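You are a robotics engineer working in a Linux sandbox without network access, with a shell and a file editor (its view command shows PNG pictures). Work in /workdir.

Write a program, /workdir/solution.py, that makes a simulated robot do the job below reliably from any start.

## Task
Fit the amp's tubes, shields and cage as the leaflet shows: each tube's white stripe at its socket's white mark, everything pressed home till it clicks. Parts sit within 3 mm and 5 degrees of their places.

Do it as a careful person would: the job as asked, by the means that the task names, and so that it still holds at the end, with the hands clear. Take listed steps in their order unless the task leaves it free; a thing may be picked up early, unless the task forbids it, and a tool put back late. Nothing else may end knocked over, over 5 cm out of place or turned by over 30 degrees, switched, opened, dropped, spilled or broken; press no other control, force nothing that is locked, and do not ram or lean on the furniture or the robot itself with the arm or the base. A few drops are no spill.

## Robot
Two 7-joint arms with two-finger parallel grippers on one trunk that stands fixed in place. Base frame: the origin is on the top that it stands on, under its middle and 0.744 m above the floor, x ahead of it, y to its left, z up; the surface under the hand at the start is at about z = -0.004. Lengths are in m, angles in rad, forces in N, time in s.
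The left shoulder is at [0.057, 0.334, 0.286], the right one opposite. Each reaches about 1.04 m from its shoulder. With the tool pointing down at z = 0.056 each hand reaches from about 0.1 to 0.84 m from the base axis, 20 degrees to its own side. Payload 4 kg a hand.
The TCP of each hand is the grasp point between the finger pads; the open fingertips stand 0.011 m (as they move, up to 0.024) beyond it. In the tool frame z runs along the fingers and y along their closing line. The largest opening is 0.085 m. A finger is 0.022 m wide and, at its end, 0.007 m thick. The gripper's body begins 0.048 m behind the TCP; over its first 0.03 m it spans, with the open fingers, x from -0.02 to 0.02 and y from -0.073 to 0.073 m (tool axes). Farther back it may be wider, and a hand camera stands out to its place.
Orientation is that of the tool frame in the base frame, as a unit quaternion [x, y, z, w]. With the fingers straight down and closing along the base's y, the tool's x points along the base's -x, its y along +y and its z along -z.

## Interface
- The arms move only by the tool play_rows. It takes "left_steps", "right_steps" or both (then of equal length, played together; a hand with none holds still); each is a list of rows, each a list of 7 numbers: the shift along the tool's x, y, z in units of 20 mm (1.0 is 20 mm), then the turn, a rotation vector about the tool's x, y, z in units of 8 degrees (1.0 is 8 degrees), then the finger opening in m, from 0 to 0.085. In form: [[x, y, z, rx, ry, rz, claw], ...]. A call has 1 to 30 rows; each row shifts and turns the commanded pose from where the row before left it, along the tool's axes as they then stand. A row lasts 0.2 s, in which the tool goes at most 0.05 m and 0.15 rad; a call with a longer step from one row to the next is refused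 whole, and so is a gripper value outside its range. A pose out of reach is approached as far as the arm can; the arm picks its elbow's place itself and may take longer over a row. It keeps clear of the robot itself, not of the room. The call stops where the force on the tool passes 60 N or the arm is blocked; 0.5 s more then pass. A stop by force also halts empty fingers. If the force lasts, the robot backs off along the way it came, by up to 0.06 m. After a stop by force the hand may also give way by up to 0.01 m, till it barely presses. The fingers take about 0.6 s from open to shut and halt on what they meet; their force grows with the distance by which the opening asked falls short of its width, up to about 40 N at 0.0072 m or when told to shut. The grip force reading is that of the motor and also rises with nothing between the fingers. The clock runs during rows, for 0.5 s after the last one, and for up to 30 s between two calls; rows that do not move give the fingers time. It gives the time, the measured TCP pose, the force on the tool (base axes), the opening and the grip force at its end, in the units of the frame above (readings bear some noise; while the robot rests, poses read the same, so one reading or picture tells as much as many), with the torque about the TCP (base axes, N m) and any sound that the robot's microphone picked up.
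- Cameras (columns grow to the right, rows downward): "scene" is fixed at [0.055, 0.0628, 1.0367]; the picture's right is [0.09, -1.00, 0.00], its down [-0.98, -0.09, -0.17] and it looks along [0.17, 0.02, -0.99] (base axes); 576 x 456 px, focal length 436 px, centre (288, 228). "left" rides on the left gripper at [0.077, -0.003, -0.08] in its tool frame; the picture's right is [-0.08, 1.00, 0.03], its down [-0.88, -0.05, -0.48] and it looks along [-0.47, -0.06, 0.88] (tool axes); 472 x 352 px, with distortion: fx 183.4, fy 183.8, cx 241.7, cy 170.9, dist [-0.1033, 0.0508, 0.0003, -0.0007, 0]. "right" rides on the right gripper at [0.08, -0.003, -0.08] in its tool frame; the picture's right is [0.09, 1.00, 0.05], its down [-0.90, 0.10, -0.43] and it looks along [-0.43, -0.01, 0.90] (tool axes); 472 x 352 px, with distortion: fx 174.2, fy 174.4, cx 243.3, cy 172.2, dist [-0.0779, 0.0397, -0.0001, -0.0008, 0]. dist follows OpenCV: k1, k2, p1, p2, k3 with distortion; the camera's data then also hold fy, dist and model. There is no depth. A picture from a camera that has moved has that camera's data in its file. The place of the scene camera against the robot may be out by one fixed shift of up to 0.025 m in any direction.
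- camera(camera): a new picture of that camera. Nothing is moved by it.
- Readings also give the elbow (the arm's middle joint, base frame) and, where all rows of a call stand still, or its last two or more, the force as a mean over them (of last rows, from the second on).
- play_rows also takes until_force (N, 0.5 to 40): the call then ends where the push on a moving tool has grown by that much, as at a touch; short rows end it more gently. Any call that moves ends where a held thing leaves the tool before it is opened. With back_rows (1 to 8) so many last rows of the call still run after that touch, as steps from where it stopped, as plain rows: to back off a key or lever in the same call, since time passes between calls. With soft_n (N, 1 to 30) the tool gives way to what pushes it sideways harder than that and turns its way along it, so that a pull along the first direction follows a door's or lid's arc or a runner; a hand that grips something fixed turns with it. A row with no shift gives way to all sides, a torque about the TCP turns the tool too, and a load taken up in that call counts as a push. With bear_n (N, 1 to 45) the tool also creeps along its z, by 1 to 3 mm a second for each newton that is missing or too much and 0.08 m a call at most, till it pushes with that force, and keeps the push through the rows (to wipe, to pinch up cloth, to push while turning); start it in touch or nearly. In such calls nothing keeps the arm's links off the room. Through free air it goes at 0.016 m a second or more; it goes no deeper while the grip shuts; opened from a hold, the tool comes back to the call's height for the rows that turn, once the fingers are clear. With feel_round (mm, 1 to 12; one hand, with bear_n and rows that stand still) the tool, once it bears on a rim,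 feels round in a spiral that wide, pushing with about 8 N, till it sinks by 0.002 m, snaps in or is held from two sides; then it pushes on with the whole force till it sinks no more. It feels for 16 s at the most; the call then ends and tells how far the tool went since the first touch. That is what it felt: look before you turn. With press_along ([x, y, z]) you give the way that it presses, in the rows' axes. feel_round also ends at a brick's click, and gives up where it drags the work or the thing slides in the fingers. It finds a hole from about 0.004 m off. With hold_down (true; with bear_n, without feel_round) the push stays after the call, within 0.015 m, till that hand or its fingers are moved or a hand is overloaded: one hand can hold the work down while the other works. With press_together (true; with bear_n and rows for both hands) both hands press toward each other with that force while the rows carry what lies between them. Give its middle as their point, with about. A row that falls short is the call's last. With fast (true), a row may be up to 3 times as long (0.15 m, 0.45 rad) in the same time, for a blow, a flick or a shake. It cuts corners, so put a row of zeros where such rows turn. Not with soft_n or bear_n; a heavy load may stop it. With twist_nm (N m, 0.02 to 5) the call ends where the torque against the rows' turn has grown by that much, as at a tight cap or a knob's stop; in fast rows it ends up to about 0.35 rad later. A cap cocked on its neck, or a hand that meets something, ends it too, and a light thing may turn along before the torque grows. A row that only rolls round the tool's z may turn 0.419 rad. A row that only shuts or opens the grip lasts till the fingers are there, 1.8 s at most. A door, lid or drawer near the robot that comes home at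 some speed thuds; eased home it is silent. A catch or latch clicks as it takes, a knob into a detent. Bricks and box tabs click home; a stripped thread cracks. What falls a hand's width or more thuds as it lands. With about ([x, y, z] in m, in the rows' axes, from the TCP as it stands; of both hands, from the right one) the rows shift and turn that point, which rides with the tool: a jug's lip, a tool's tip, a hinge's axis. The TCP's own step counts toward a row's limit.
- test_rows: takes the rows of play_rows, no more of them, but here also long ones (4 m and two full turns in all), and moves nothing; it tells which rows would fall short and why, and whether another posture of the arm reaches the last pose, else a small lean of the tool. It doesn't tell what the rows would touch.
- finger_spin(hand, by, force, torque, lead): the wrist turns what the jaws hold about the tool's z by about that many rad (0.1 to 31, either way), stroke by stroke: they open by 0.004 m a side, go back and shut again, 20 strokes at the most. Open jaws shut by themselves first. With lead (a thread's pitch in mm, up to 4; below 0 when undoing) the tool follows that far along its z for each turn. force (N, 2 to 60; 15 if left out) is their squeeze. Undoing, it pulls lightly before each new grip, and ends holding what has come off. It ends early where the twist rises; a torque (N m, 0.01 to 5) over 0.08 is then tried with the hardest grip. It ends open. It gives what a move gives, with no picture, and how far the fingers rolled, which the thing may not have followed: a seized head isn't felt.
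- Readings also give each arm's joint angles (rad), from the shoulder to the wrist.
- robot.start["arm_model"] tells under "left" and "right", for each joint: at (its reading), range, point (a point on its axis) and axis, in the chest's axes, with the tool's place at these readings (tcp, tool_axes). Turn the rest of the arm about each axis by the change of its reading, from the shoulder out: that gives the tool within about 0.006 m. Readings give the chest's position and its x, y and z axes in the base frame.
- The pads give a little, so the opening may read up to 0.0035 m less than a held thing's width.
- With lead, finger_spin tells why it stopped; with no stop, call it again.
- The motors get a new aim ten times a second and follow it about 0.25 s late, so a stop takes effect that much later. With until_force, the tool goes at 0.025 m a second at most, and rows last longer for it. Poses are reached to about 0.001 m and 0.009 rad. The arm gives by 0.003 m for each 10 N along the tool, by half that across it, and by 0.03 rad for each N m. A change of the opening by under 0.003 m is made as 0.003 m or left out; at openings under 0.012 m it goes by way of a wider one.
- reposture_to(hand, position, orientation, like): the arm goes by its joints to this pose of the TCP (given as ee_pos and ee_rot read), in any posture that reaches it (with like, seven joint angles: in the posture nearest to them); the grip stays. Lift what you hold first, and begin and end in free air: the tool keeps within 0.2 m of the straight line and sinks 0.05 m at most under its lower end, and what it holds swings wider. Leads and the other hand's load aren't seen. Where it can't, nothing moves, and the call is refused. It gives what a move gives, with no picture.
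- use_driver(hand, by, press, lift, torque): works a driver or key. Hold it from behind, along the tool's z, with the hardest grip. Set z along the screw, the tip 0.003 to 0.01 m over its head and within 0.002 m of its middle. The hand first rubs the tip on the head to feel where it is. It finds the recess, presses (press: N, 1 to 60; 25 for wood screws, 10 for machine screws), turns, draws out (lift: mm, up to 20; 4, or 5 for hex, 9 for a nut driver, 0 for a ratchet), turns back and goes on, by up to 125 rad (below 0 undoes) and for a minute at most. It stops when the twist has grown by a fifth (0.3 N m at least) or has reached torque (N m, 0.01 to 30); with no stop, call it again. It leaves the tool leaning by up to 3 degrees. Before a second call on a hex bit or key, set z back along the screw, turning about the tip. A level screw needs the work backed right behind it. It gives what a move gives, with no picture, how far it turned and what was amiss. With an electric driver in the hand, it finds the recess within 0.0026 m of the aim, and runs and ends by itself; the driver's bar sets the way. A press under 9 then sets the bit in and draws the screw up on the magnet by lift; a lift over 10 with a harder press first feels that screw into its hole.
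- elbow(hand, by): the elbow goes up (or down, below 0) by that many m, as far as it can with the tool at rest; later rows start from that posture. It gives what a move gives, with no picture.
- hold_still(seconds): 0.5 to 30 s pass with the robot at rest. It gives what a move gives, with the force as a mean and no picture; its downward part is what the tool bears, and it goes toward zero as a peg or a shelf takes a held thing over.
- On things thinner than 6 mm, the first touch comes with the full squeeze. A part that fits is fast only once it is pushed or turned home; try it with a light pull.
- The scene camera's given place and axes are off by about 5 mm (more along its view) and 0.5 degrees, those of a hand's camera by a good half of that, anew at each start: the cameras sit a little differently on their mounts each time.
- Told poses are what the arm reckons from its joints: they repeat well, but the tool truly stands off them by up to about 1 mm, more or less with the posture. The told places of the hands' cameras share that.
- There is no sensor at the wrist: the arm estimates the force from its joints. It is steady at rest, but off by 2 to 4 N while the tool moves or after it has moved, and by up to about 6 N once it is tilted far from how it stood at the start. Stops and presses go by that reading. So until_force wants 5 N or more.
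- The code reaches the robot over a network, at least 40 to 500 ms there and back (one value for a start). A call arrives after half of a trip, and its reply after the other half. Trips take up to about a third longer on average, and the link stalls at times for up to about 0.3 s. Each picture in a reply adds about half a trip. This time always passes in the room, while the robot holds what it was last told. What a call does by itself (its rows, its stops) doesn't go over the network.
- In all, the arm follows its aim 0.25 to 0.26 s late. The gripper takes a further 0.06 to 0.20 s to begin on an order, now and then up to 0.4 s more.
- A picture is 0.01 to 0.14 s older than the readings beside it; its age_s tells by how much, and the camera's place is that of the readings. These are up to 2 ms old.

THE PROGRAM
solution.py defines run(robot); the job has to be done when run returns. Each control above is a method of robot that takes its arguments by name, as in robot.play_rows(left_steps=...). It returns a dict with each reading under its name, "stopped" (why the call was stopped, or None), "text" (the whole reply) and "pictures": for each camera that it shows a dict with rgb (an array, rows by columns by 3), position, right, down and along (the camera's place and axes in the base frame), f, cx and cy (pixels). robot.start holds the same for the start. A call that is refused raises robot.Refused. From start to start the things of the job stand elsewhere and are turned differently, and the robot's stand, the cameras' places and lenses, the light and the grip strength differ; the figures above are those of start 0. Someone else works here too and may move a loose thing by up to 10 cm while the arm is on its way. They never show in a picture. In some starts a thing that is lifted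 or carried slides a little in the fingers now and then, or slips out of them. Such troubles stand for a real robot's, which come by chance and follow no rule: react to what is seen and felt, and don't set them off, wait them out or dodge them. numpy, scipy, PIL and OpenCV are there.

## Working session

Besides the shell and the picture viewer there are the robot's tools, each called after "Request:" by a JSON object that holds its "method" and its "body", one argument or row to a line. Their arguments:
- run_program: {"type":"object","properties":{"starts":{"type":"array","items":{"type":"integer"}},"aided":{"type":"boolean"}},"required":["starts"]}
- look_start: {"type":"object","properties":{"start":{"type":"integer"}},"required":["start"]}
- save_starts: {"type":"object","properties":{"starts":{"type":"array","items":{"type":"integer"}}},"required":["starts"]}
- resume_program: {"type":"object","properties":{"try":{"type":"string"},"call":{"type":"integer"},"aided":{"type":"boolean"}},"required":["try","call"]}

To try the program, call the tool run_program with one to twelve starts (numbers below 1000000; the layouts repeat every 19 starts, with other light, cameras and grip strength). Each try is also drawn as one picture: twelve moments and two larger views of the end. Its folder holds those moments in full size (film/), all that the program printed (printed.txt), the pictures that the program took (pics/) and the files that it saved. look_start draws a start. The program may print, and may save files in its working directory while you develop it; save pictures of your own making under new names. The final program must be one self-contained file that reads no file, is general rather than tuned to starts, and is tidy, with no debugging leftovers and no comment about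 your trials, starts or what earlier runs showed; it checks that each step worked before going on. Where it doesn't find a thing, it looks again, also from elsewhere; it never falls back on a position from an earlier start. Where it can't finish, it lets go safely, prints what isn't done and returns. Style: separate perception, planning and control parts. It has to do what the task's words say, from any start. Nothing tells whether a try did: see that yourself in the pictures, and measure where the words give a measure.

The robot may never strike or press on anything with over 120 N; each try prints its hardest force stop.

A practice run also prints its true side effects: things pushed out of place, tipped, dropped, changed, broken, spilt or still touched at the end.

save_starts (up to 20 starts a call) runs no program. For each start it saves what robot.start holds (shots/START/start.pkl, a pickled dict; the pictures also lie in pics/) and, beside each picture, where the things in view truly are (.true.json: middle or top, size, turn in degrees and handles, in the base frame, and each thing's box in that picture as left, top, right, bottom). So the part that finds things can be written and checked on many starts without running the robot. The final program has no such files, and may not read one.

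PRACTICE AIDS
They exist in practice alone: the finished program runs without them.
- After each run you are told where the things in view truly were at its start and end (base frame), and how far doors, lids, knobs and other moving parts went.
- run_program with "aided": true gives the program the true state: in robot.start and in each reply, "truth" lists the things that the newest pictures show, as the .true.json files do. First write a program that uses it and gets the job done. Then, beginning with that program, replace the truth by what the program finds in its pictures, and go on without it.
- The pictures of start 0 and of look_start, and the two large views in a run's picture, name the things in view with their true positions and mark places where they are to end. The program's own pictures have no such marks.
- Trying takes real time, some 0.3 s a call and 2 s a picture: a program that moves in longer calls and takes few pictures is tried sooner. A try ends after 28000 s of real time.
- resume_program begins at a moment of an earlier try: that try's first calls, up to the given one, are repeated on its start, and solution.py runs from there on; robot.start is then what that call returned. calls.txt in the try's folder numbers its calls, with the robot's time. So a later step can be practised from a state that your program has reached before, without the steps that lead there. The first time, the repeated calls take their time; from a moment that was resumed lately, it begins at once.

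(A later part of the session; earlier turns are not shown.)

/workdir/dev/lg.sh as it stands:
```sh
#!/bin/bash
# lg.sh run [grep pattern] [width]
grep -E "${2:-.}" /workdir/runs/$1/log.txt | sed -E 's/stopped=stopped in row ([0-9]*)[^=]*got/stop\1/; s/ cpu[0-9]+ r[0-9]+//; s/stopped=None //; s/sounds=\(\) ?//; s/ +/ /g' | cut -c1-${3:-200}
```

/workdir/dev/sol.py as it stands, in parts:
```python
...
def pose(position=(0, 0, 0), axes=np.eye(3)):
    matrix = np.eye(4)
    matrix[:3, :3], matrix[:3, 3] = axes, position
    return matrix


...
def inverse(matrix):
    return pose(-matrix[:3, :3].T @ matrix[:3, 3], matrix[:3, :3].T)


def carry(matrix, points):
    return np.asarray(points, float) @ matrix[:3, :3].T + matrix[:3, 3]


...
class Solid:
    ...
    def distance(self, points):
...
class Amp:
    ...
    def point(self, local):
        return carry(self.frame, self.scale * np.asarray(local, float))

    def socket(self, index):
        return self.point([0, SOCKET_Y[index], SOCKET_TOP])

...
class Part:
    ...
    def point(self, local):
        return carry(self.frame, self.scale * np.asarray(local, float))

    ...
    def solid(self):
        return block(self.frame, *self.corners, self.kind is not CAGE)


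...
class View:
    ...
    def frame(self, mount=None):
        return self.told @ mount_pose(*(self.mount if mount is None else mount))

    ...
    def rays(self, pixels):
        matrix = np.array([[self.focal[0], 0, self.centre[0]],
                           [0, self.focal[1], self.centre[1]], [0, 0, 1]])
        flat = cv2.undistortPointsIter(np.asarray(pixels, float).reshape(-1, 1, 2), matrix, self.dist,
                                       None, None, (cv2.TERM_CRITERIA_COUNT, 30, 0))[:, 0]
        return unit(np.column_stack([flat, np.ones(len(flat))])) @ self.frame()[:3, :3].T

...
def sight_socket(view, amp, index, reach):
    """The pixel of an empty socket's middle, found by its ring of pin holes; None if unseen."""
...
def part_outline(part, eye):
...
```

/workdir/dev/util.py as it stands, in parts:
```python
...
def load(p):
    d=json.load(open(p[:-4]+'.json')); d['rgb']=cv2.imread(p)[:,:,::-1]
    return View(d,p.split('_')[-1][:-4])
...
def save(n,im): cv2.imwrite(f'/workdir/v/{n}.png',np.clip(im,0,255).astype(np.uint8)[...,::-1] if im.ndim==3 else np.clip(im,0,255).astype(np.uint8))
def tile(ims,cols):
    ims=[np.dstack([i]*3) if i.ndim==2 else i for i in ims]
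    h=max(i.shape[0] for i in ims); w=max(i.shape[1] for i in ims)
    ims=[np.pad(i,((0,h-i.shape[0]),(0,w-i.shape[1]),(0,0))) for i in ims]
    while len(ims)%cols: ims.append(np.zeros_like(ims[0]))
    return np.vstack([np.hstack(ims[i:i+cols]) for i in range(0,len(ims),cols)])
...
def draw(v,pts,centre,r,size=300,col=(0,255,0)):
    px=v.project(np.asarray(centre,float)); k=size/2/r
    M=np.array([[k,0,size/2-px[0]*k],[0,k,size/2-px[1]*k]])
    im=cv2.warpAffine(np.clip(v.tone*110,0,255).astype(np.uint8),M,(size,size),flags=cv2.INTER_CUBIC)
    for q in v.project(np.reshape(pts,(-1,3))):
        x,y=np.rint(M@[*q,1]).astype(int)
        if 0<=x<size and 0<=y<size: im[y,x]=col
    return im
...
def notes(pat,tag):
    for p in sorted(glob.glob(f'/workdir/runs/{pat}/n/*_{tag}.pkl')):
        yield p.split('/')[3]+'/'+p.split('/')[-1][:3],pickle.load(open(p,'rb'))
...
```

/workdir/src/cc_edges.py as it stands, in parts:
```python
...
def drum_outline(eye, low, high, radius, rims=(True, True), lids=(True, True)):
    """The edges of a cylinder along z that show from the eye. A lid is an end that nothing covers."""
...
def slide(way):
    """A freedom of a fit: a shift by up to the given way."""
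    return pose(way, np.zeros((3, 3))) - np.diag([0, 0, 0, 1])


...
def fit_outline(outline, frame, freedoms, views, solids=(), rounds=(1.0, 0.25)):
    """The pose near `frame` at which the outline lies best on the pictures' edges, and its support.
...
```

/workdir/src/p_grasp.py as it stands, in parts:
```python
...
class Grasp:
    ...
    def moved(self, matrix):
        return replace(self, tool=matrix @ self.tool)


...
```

```bash
cd /workdir && dev/lg.sh 017_start8 'event|lower|shut|verify|inspect|setback|grasp|confirm' 190 | sed 's/TRUTH.*//' | head -90; cat dev/rep.py; cat dev/s2.py | head -40
```

```text
5 c121 t298 grasp preamp tube cost=0.258
6 c124 t305 confirm preamp tube score=0.5055 shift=[ 0.0005 -0.0005 0. ] 
7 c128 t312 shut hand=left width=0.0272 expected=0.02651
10 c148 t358 shut hand=right width=0.0255 expected=0.02464
11 c168 t391 inspect preamp tube hand=right score=0.5039 foot=[-0.0009 -0.0002 0.0644] axis=[ 0.0168 0.0092 -0.9998] stripe=None ev=(0.0007382035 -0.05885172) st=None at=[ 0.21 -0.08 0.1609]
12 c169 t397 setback text=the preamp tube is not seen well in the hand
14 c187 t427 inspect preamp tube hand=right score=0.5587 foot=[-0.0019 -0. 0.0669] axis=[ 0.0587 -0.0029 -0.9983] stripe=4.557 ev=(0.896434 -0.11858666) st=((260.4 261.5) [0.8108 0.9232]) at
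16 c195 t445 lower spot=[0. 0. 0.] height=0.001599 stop14 force=[-0.3 -1.9 1. ] off=[-0.0006 0.0005 0.0016]
24 c203 t452 event call=play_rows heard=snap L=(0.38 0.4003 0.36) R=(0.3553 0.1249 0.1244)
26 c211 t470 verify preamp tube score=0.4569 shift=[-0.0008 0.0003 -0.0013] stripe=-1.167 seat=[0.3558 0.1248 0.0909] 
29 c223 t510 grasp preamp tube cost=1.436
30 c229 t533 confirm preamp tube score=0.4675 shift=[-0.0005 0.0008 0. ] 
31 c233 t540 shut hand=right width=0.0275 expected=0.02651
34 c253 t577 shut hand=left width=0.0258 expected=0.02464
35 c275 t611 inspect preamp tube hand=left score=0.3335 foot=[-0.0003 -0.0017 0.0614] axis=[ 0.0629 0.0283 -0.9976] stripe=4.485 ev=(0.20180574 0.11309159) st=((256.5 257) [0.563 0.9972]) at
37 c282 t625 lower spot=[0. 0. 0.] height=0.01482 stop11 force=[-0.6 -1. 2.7] off=[ 0.0003 -0.0005 0.0148]
38 c285 t629 lower spot=[0.0016 0. 0. ] height=0.01462 stop4 force=[-0.7 -0.1 2.4] off=[-0.0002 -0.0002 0.0146]
39 c288 t632 lower spot=[0.0008 0.0014 0. ] height=0.01482 stop4 force=[-1.3 -0.5 2.4] off=[ 0.0002 -0. 0.0148]
40 c291 t635 lower spot=[-0.0008 0.0014 0. ] height=0.01492 stop4 force=[-0.2 -0.4 2.3] off=[-0.0001 0.0005 0.0149]
41 c294 t639 lower spot=[-0.0016 0. 0. ] height=0.01482 stop4 force=[-0.9 -0.5 2.1] off=[ 0.0002 -0.0007 0.0148]
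42 c297 t642 lower spot=[-0.0008 -0.0014 0. ] height=0.01472 stop4 force=[ 0.2 -1.6 1.1] off=[-0.0007 0.0004 0.0147]
43 c300 t646 lower spot=[ 0.0008 -0.0014 0. ] height=0.005918 stop6 force=[-1.2 0.6 3. ] off=[-0.0005 -0.0004 0.0059]
44 c303 t649 lower spot=[0.003 0. 0. ] height=0.006018 stop3 force=[-1.7 -1. 3.4] off=[-0.0023 -0.0016 0.006 ]
45 c306 t652 lower spot=[0.0026 0.0015 0. ] height=0.006018 stop3 force=[-1.2 -0.9 3.2] off=[-0.002 -0.0029 0.006 ]
46 c309 t656 lower spot=[0.0015 0.0026 0. ] height=0.006018 stop3 force=[ 0. -1.7 4.3] off=[-0.001 -0.0032 0.006 ]
47 c312 t659 lower spot=[0. 0.003 0. ] height=0.005918 stop4 force=[ 0. -1.7 3.3] off=[ 0. -0.0033 0.0059]
48 c315 t662 lower spot=[-0.0015 0.0026 0. ] height=0.005918 stop4 force=[-1. -1.2 3.8] off=[ 0.0013 -0.0029 0.0059]
49 c318 t666 lower spot=[-0.0026 0.0015 0. ] height=0.005918 stop4 force=[ 0.7 -2.6 2.4] off=[ 0.0022 -0.0019 0.0059]
50 c321 t669 lower spot=[-0.003 0. 0. ] height=0.005718 stop3 force=[-0.8 0.4 4.2] off=[ 0.001 -0.0001 0.0057]
51 c324 t672 lower spot=[-0.0026 -0.0015 0. ] height=0.005618 stop4 force=[-0.4 0.3 2.7] off=[0.0006 0.0005 0.0056]
52 c327 t676 lower spot=[-0.0015 -0.0026 0. ] height=0.005718 stop3 force=[0.6 2.5 3.3] off=[-0.0004 0.0012 0.0057]
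53 c330 t679 lower spot=[-0. -0.003 0. ] height=0.005718 stop4 force=[-1.3 0.7 3.4] off=[-0.0013 0.0013 0.0057]
54 c333 t682 lower spot=[ 0.0015 -0.0026 0. ] height=0.006018 stop3 force=[-1.9 2.2 3.6] off=[-0.0022 0.0015 0.006 ]
55 c336 t685 lower spot=[ 0.0026 -0.0015 0. ] height=0.005918 stop3 force=[-1.7 1. 3.7] off=[-0.002 -0.0001 0.0059]
56 c338 t688 setback text=the preamp tube did not click home
58 c357 t712 inspect preamp tube hand=left score=0.6658 foot=[-0.0013 -0.0005 0.0661] axis=[ 0.0247 0.0098 -0.9996] stripe=3.283 ev=(0.6997896 -0.008562446) st=((186.9 188.5) [0.7344 0.9547]
60 c364 t737 lower spot=[0. 0. 0.] height=0.0005395 stop14 force=[1.4 0.3 3.5] off=[0.0003 0.0003 0.0005]
65 c369 t742 event call=play_rows heard=snap L=(0.3455 0.0673 0.123) R=(0.3798 -0.4001 0.36)
67 c377 t755 verify preamp tube score=0.3661 shift=[-0.001 0.0004 0.0027] stripe=-4.177 seat=[0.3443 0.0671 0.0909] 
70 c389 t794 grasp power tube cost=0.1494
71 c393 t805 confirm power tube score=0.2011 shift=[ 0.0002 -0.0002 0. ] 
72 c397 t812 shut hand=left width=0.0275 expected=0.02707
73 c414 t838 inspect power tube hand=left score=0.5495 foot=[-0.001 -0. 0.0853] axis=[-0.0002 0.0001 -1. ] stripe=4.496 ev=(0.33768305 -0.099663496) st=((256.6 257.7) [0.6061 0.9914]) at=[0.
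75 c421 t865 lower spot=[0. 0. 0.] height=0.0002349 stop14 force=[ 0.4 -0.3 3.9] off=[-0.0003 -0.0002 0.0002]
80 c426 t869 event call=play_rows heard=snap L=(0.3302 -0.0057 0.1418) R=(0.38 -0.4001 0.3598)
82 c434 t892 verify power tube score=0.3466 shift=[ 0.001 -0.0006 -0.0019] stripe=-3.921 seat=[ 0.3296 -0.0062 0.0993] 
85 c447 t930 grasp rectifier cost=0.1292
86 c450 t938 confirm rectifier score=0.2888 shift=[-0. -0.0006 0. ] 
87 c454 t945 shut hand=left width=0.0289 expected=0.02819
88 c473 t969 inspect rectifier hand=left score=0.4737 foot=[ 0.0002 -0. 0.0874] axis=[-0.0035 0.0026 -1. ] stripe=5.585 ev=(1.2062365 -0.09640181) st=((320.4 319.7) [0.8344 0.8927]) at=[0.21
90 c480 t991 lower spot=[0. 0. 0.] height=0.00111 stop14 force=[ 0.3 -0.3 3.2] off=[-0.0001 0.0001 0.0011]
99 c489 t1000 event call=play_rows heard=snap L=(0.3188 -0.0608 0.1448) R=(0.38 -0.4 0.3602)
101 c498 t1019 verify rectifier score=0.4558 shift=[-0.0006 0.0003 0.002 ] stripe=-3.422 seat=[ 0.3187 -0.0611 0.1025] 
104 c507 t1054 grasp shield cost=0.4014
105 c510 t1060 confirm shield score=0.4239 shift=[0.0001 0.0004 0. ] 
106 c514 t1068 shut hand=right width=0.0333 expected=0.03454
109 c538 t1117 shut hand=left width=0.0347 expected=0.03454
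110 c561 t1152 inspect shield hand=left score=0.5805 foot=[-0.0009 0.0004 0.0655] axis=[ 0.0022 -0.0013 -1. ] stripe=3.142 ev=(1.327097 0.0) st=((177.4 175.9) [0.8349 0.8924]) at=[0.21 0. 0.
112 c569 t1172 lower spot=[0. 0. 0.] height=0.003134 stop27 force=[ 1.2 -0.2 3.2] off=[0.0002 0.0002 0.0031]
124 c581 t1183 event call=play_rows heard=snap L=(0.3558 0.1249 0.1132) R=(0.3799 -0.3999 0.3599)
126 c589 t1197 verify shield score=0.4483 shift=[ 0.0007 0.0002 -0.0012] stripe=None seat=[0.3558 0.1248 0.0921] 
129 c599 t1228 grasp shield cost=0.3512
130 c603 t1239 confirm shield score=0.3286 shift=[-0.0007 -0.0005 0. ] 
131 c607 t1246 shut hand=right width=0.0326 expected=0.03454
134 c628 t1295 shut hand=left width=0.0347 expected=0.03454
135 c649 t1332 inspect shield hand=left score=0.5435 foot=[-0.0011 -0.0001 0.0653] axis=[ 0.0166 0.001 -0.9999] stripe=3.142 ev=(1.327097 0.0) st=((177.4 175.9) [0.8349 0.8924]) at=[0.21 0. 
137 c657 t1351 lower spot=[0. 0. 0.] height=0.00256 stop27 force=[-0.7 0.3 2.8] off=[0.0008 0.0012 0.0026]
150 c671 t1366 setback text=the shield did not click home
152 c690 t1394 inspect shield hand=left score=0.5755 foot=[-0.0018 -0.0002 0.053 ] axis=[ 0.0326 0.0003 -0.9995] stripe=3.142 ev=(1.327097 0.0) st=((177.4 175.9) [0.8349 0.8924]) at=[0.21 0.
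154 c698 t1412 lower spot=[0. 0. 0.] height=0.003955 stop27 force=[ 0.7 -0.5 3. ] off=[0.0002 0.0001 0.004 ]
161 c705 t1419 event call=play_rows heard=snap L=(0.345 0.0667 0.1109) R=(0.38 -0.4001 0.3602)
163 c713 t1433 verify shield score=0.4074 shift=[ 0.0005 0.0001 -0.0013] stripe=None seat=[0.3443 0.0671 0.0921] 
166 c722 t1462 grasp cage cost=0.3582
167 c725 t1469 confirm cage score=0.5871 shift=[ 0.0013 -0. 0. ] 
168 c729 t1476 shut hand=right width=0.002 expected=0.003
171 c747 t1509 shut hand=left width=0.0496 expected=0.04947
172 c770 t1546 inspect cage hand=left score=0.5166 foot=[-0.0002 -0.0005 0.0924] axis=[-0.002 0.0063 -1. ] stripe=3.142 ev=(1.327097 0.0) st=((177.4 175.9) [0.8349 0.8924]) at=[0.21 0.08 0.1
174 c778 t1569 lower spot=[0. 0. 0.] height=0.002644 stop4 force=[0.1 0.3 2.8] off=[-0.0003 0.0004 0.0026]
179 c783 t1574 event call=play_rows heard=snap L=(0.3243 -0.0337 0.1496) R=(0.3796 -0.3996 0.36)
181 c791 t1591 verify cage score=0.6 shift=[ 0.0008 -0.0006 -0.0002] stripe=None seat=[ 0.3242 -0.0336 0.1057] 
def rep(f,*pairs):
    p='/workdir/src/'+f+'.py'; s=open(p).read()
    for a,b in zip(pairs[::2],pairs[1::2]):
        assert s.count(a)==1,(f,s.count(a),a); s=s.replace(a,b)
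    open(p,'w').write(s)
def between(f,a,b,new):
    p='/workdir/src/'+f+'.py'; s=open(p).read(); i=s.index(a); j=s.index(b,i+1) if b else len(s)
    open(p,'w').write(s[:i]+new+s[j:])
exec(open('/workdir/dev/util.py').read())
def truth_of(k,p):
    key=p.kind.name.split()[0]
    return min((t for t in k['truth'] if key in t['name']),key=lambda t:np.linalg.norm(np.array(t['centre'])-p.middle))
for name,k in notes('017*','inspect'):
    f=k['found']; h=k['hand']
    V=[v.seen_from(h) for v in k['views'][:-1]]
    pads=EZ*.012
    S=EdgeSearch(partial(part_outline,f),f.frame,np.array([slide(EX*.001),slide(EZ*.001),slide(EY*.001)]),V,())
    val=S.best()
    tool=k['views'][-1].tools[h]; p=f.moved(tool); t=truth_of(k,p)
    s=''
    if f.kind.is_tube and k['stripe']:
        d=p.frame[:3,:3]@heading(k['stripe']); s='stripe err %.1f'%np.degrees(wrap(np.arctan2(d[1],d[0])-np.radians(t['yaw']-90)))
    print(name,f.kind.name,h,'score %.2f'%f.score,'pos err',(p.middle-t['centre'])*1000,'drift',val[3:]*1.5,s, 'dist %.3f'%np.linalg.norm(V[0].eye-f.point(EZ*.02)))
```

```bash
cd /workdir && ls runs/017_start8 runs/017_start8/n | head -100; cat runs/017_start8/printed.txt | tail -30 | cut -c1-250
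```

```text
runs/017_start8:
__pycache__
calls.txt
film
film.png
log.txt
n
pics
printed.txt
sol_copy.py
solution.py

runs/017_start8/n:
001_amp.pkl
003_survey.pkl
004_examine.pkl
005_grasp.pkl
006_confirm.pkl
008_offer.pkl
009_offer.pkl
011_inspect.pkl
014_inspect.pkl
015_hover.pkl
026_verify.pkl
028_examine.pkl
029_grasp.pkl
030_confirm.pkl
032_offer.pkl
033_offer.pkl
035_inspect.pkl
036_hover.pkl
058_inspect.pkl
059_hover.pkl
067_verify.pkl
069_examine.pkl
070_grasp.pkl
071_confirm.pkl
073_inspect.pkl
074_hover.pkl
082_verify.pkl
084_examine.pkl
085_grasp.pkl
086_confirm.pkl
088_inspect.pkl
089_hover.pkl
101_verify.pkl
103_examine.pkl
104_grasp.pkl
105_confirm.pkl
107_offer.pkl
108_offer.pkl
110_inspect.pkl
111_hover.pkl
126_verify.pkl
128_examine.pkl
129_grasp.pkl
130_confirm.pkl
132_offer.pkl
133_offer.pkl
135_inspect.pkl
136_hover.pkl
152_inspect.pkl
153_hover.pkl
163_verify.pkl
165_examine.pkl
166_grasp.pkl
167_confirm.pkl
169_offer.pkl
170_offer.pkl
172_inspect.pkl
173_hover.pkl
181_verify.pkl
ck_171.pkl
ck_211.pkl
ck_340.pkl
ck_377.pkl
ck_434.pkl
ck_45.pkl
ck_498.pkl
ck_589.pkl
ck_673.pkl
ck_713.pkl
Setback: the preamp tube is not seen well in the hand
Setback: the preamp tube did not click home
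REFUSED it found no way there; nothing moved [-0.407  0.948 -0.326  2.197 -0.457  1.48   0.122] [-0.258   1.3783  0.0026  2.4193 -1.2312  1.4911 -0.6516]
REFUSED it found no way there; nothing moved [-0.407  0.948 -0.326  2.197 -0.457  1.48   0.122] [-0.3325  1.1632 -0.1617  2.3081 -0.8441  1.4856 -0.2648]
REFUSED it found no way there; nothing moved [-1.237  0.684 -1.986  2.14   0.117  1.175  0.37 ] [-0.9927  1.8047 -0.8402  2.3818 -0.773   0.541  -1.8513]
REFUSED it found no way there; nothing moved [-1.11   1.218 -1.382  2.26  -0.365  0.873 -0.688] [-0.9927  1.8047 -0.8402  2.3818 -0.773   0.541  -1.8513]
REFUSED it found no way there; nothing moved [-1.11   1.218 -1.382  2.26  -0.365  0.873 -0.688] [-1.0513  1.5114 -1.1111  2.3209 -0.569   0.707  -1.2696]
Setback: the shield did not click home
REFUSED it found no way there; nothing moved [-0.168  0.459 -1.499  2.246 -1.372 -0.124 -0.389] [-0.1825  0.3776 -1.5733  2.0732 -0.563   0.5446 -1.4201]
left: []
```

```bash
cd /workdir && cat > dev/t_hover.py <<'EOF'
exec(open('/workdir/dev/util.py').read())
def row_outline(amp, seated, eye):
    pieces=[]
    for y in SOCKET_Y:
        foot=amp.scale*np.array([0,y,0])
        if all(p.solid().distance(carry(amp.frame,foot+EZ*0.08))>0 for p in seated):
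            pieces.append(foot+drum_outline(eye-foot,amp.scale*0.066,amp.scale*SOCKET_TOP,amp.scale*SOCKET_RADIUS,rims=(False,True)))
    for p in seated:
        local=inverse(amp.frame)@p.frame
        if all(q is p or q.kind.is_tube or q.solid().distance(p.middle)>0 for q in seated):
            pieces.append(carry(local,part_outline(p,carry(inverse(local),eye))))
    return np.vstack(pieces)
ims=[]
for run in sorted(glob.glob('/workdir/runs/'+sys.argv[1])):
    run=run.split('/')[-1]
    amp=next(notes(run,'amp'))[1]['amp']
    seats=[]
    for name,k in notes(run,'hover'):
        seat=k['seat']; v=k['views'][0]; h=k['hand']; held=k['part'].moved(v.tools[h])
        idx=int(np.argmin([np.linalg.norm(amp.point(p)-seat.frame[:3,3])+(kk is not seat.kind) for kk,p in STEPS]))
        seated=[Part(kk,amp.scale,pose(amp.point(p),amp.frame[:3,:3])) for kk,p in STEPS[:idx]]
        fr,sup=fit_outline(partial(row_outline,amp,seated),amp.frame,[slide(EX*.004),slide(EY*.004)],[v],[held.solid()])
        s=''
        if idx<4:
            for i in (0,1,3):
                if i>=idx and (px:=sight_socket(v,amp,i,.005)) is not None:
                    r=v.rays([px])[0]; p=v.eye+r*(amp.socket(i)[2]-v.eye[2])/r[2]; s+=f' s{i} {np.round((p-amp.socket(i))[:2]*1000,1)}'
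        T=k.get('truth',[]); key=seat.kind.name.split()[0]
        t=[t for t in T if key in t['name']]; ch=[t for t in T if 'chassis' in t['name']]
        e=''
        if t:
            t=min(t,key=lambda t:np.linalg.norm(np.array(t['centre'])-held.middle)); e='held true-est %s'%np.round((t['centre']-held.middle)[:2]*1000,1)
        if ch: e+=' chassis local %s'%np.round(carry(inverse(amp.frame),ch[0]['centre'])[:2]/amp.scale*1000,1)
        print(name,seat.kind.name[:6],h,'shift',np.round((fr-amp.frame)[:2,3]*1000,1),'sup %.2f'%sup,s,e)
        ims.append(draw(v,carry(fr,row_outline(amp,seated,carry(inverse(fr),v.eye))),seat.frame[:3,3],110,330))
save('hover',tile(ims[:15],5))
EOF
python3 dev/t_hover.py '01[67]*'; python3 -c "
import pickle;s=pickle.load(open('/workdir/shots/0/start.pkl','rb'));print(s['arm_model']['left']['range'])"
```

```text
[[-3.05433, 3.05433], [-2.19911, 2.19911], [-3.05433, 3.05433], [0.03491, 2.53073], [-3.05433, 3.05433], [-2.04204, 2.04204], [-3.05433, 3.05433]]Traceback (most recent call last):
  File "/workdir/dev/t_hover.py", line 16, in <module>
    amp=next(notes(run,'amp'))[1]['amp']
        ~~~~^^^^^^^^^^^^^^^^^^
StopIteration
```

```bash
cd /workdir && sed -i "s|    amp=next(notes(run,'amp'))\[1\]\['amp'\]|    if not glob.glob(f'/workdir/runs/{run}/n/*_amp.pkl'): continue\n    amp=next(notes(run,'amp'))[1]['amp']|" dev/t_hover.py && python3 dev/t_hover.py '01[4567]*'
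```

```text
017_start0/012 preamp left shift [1.1 0.8] sup 0.69  s0 [0.7 0.4] s1 [0.7 0.3] s3 [ 0.8 -0.1] held true-est [-0.8 -0.1] chassis local [27.5  0.2]
017_start7/012 preamp right shift [1.2 1. ] sup 0.61  s0 [ 0.9 -0. ] s1 [0.8 0.1] s3 [1. 1.] held true-est [-1.2 -0.6] chassis local [27.1 -0.9]
017_start8/015 preamp right shift [0.8 1.4] sup 0.57  s0 [0.3 0.8] s1 [0.5 0.9] s3 [0.9 1.4] held true-est [-0.8 -0.4] chassis local [27.5 -1. ]
017_start8/036 preamp left shift [0.2 0.4] sup 0.55  s1 [ 0.1 -0.2] s3 [ 0.1 -0.1] held true-est [0.9 0.6] chassis local [27.5 -1. ]
017_start8/059 preamp left shift [0.2 1.2] sup 0.57  s1 [0.6 0.6] s3 [0.3 0.8] held true-est [-0.2  0.5] chassis local [28.3  0.3]
017_start8/074 power  left shift [0.6 0.6] sup 0.53  s3 [0.5 0.7] held true-est [-0.3  0.3] chassis local [28.3  0.3]
017_start8/089 rectif left shift [ 1.2 -2.4] sup 0.49  s3 [0.4 0.1] held true-est [ 0.  -0.1] chassis local [28.3  0.3]
017_start8/111 shield left shift [ 1.  -0.6] sup 0.47  held true-est [ 0.3 -0.3] chassis local [28.3  0.3]
017_start8/136 shield left shift [0.9 0.8] sup 0.42  held true-est [-0.2 -0.5] chassis local [28.3  0.3]
017_start8/153 shield left shift [ 0.8 -0.4] sup 0.34  held true-est [0.  0.4] chassis local [28.3  0.3]
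017_start8/173 cage left shift [0. 0.] sup 0.00  held true-est [-0.8 -0.8] chassis local [28.3  0.3]
```

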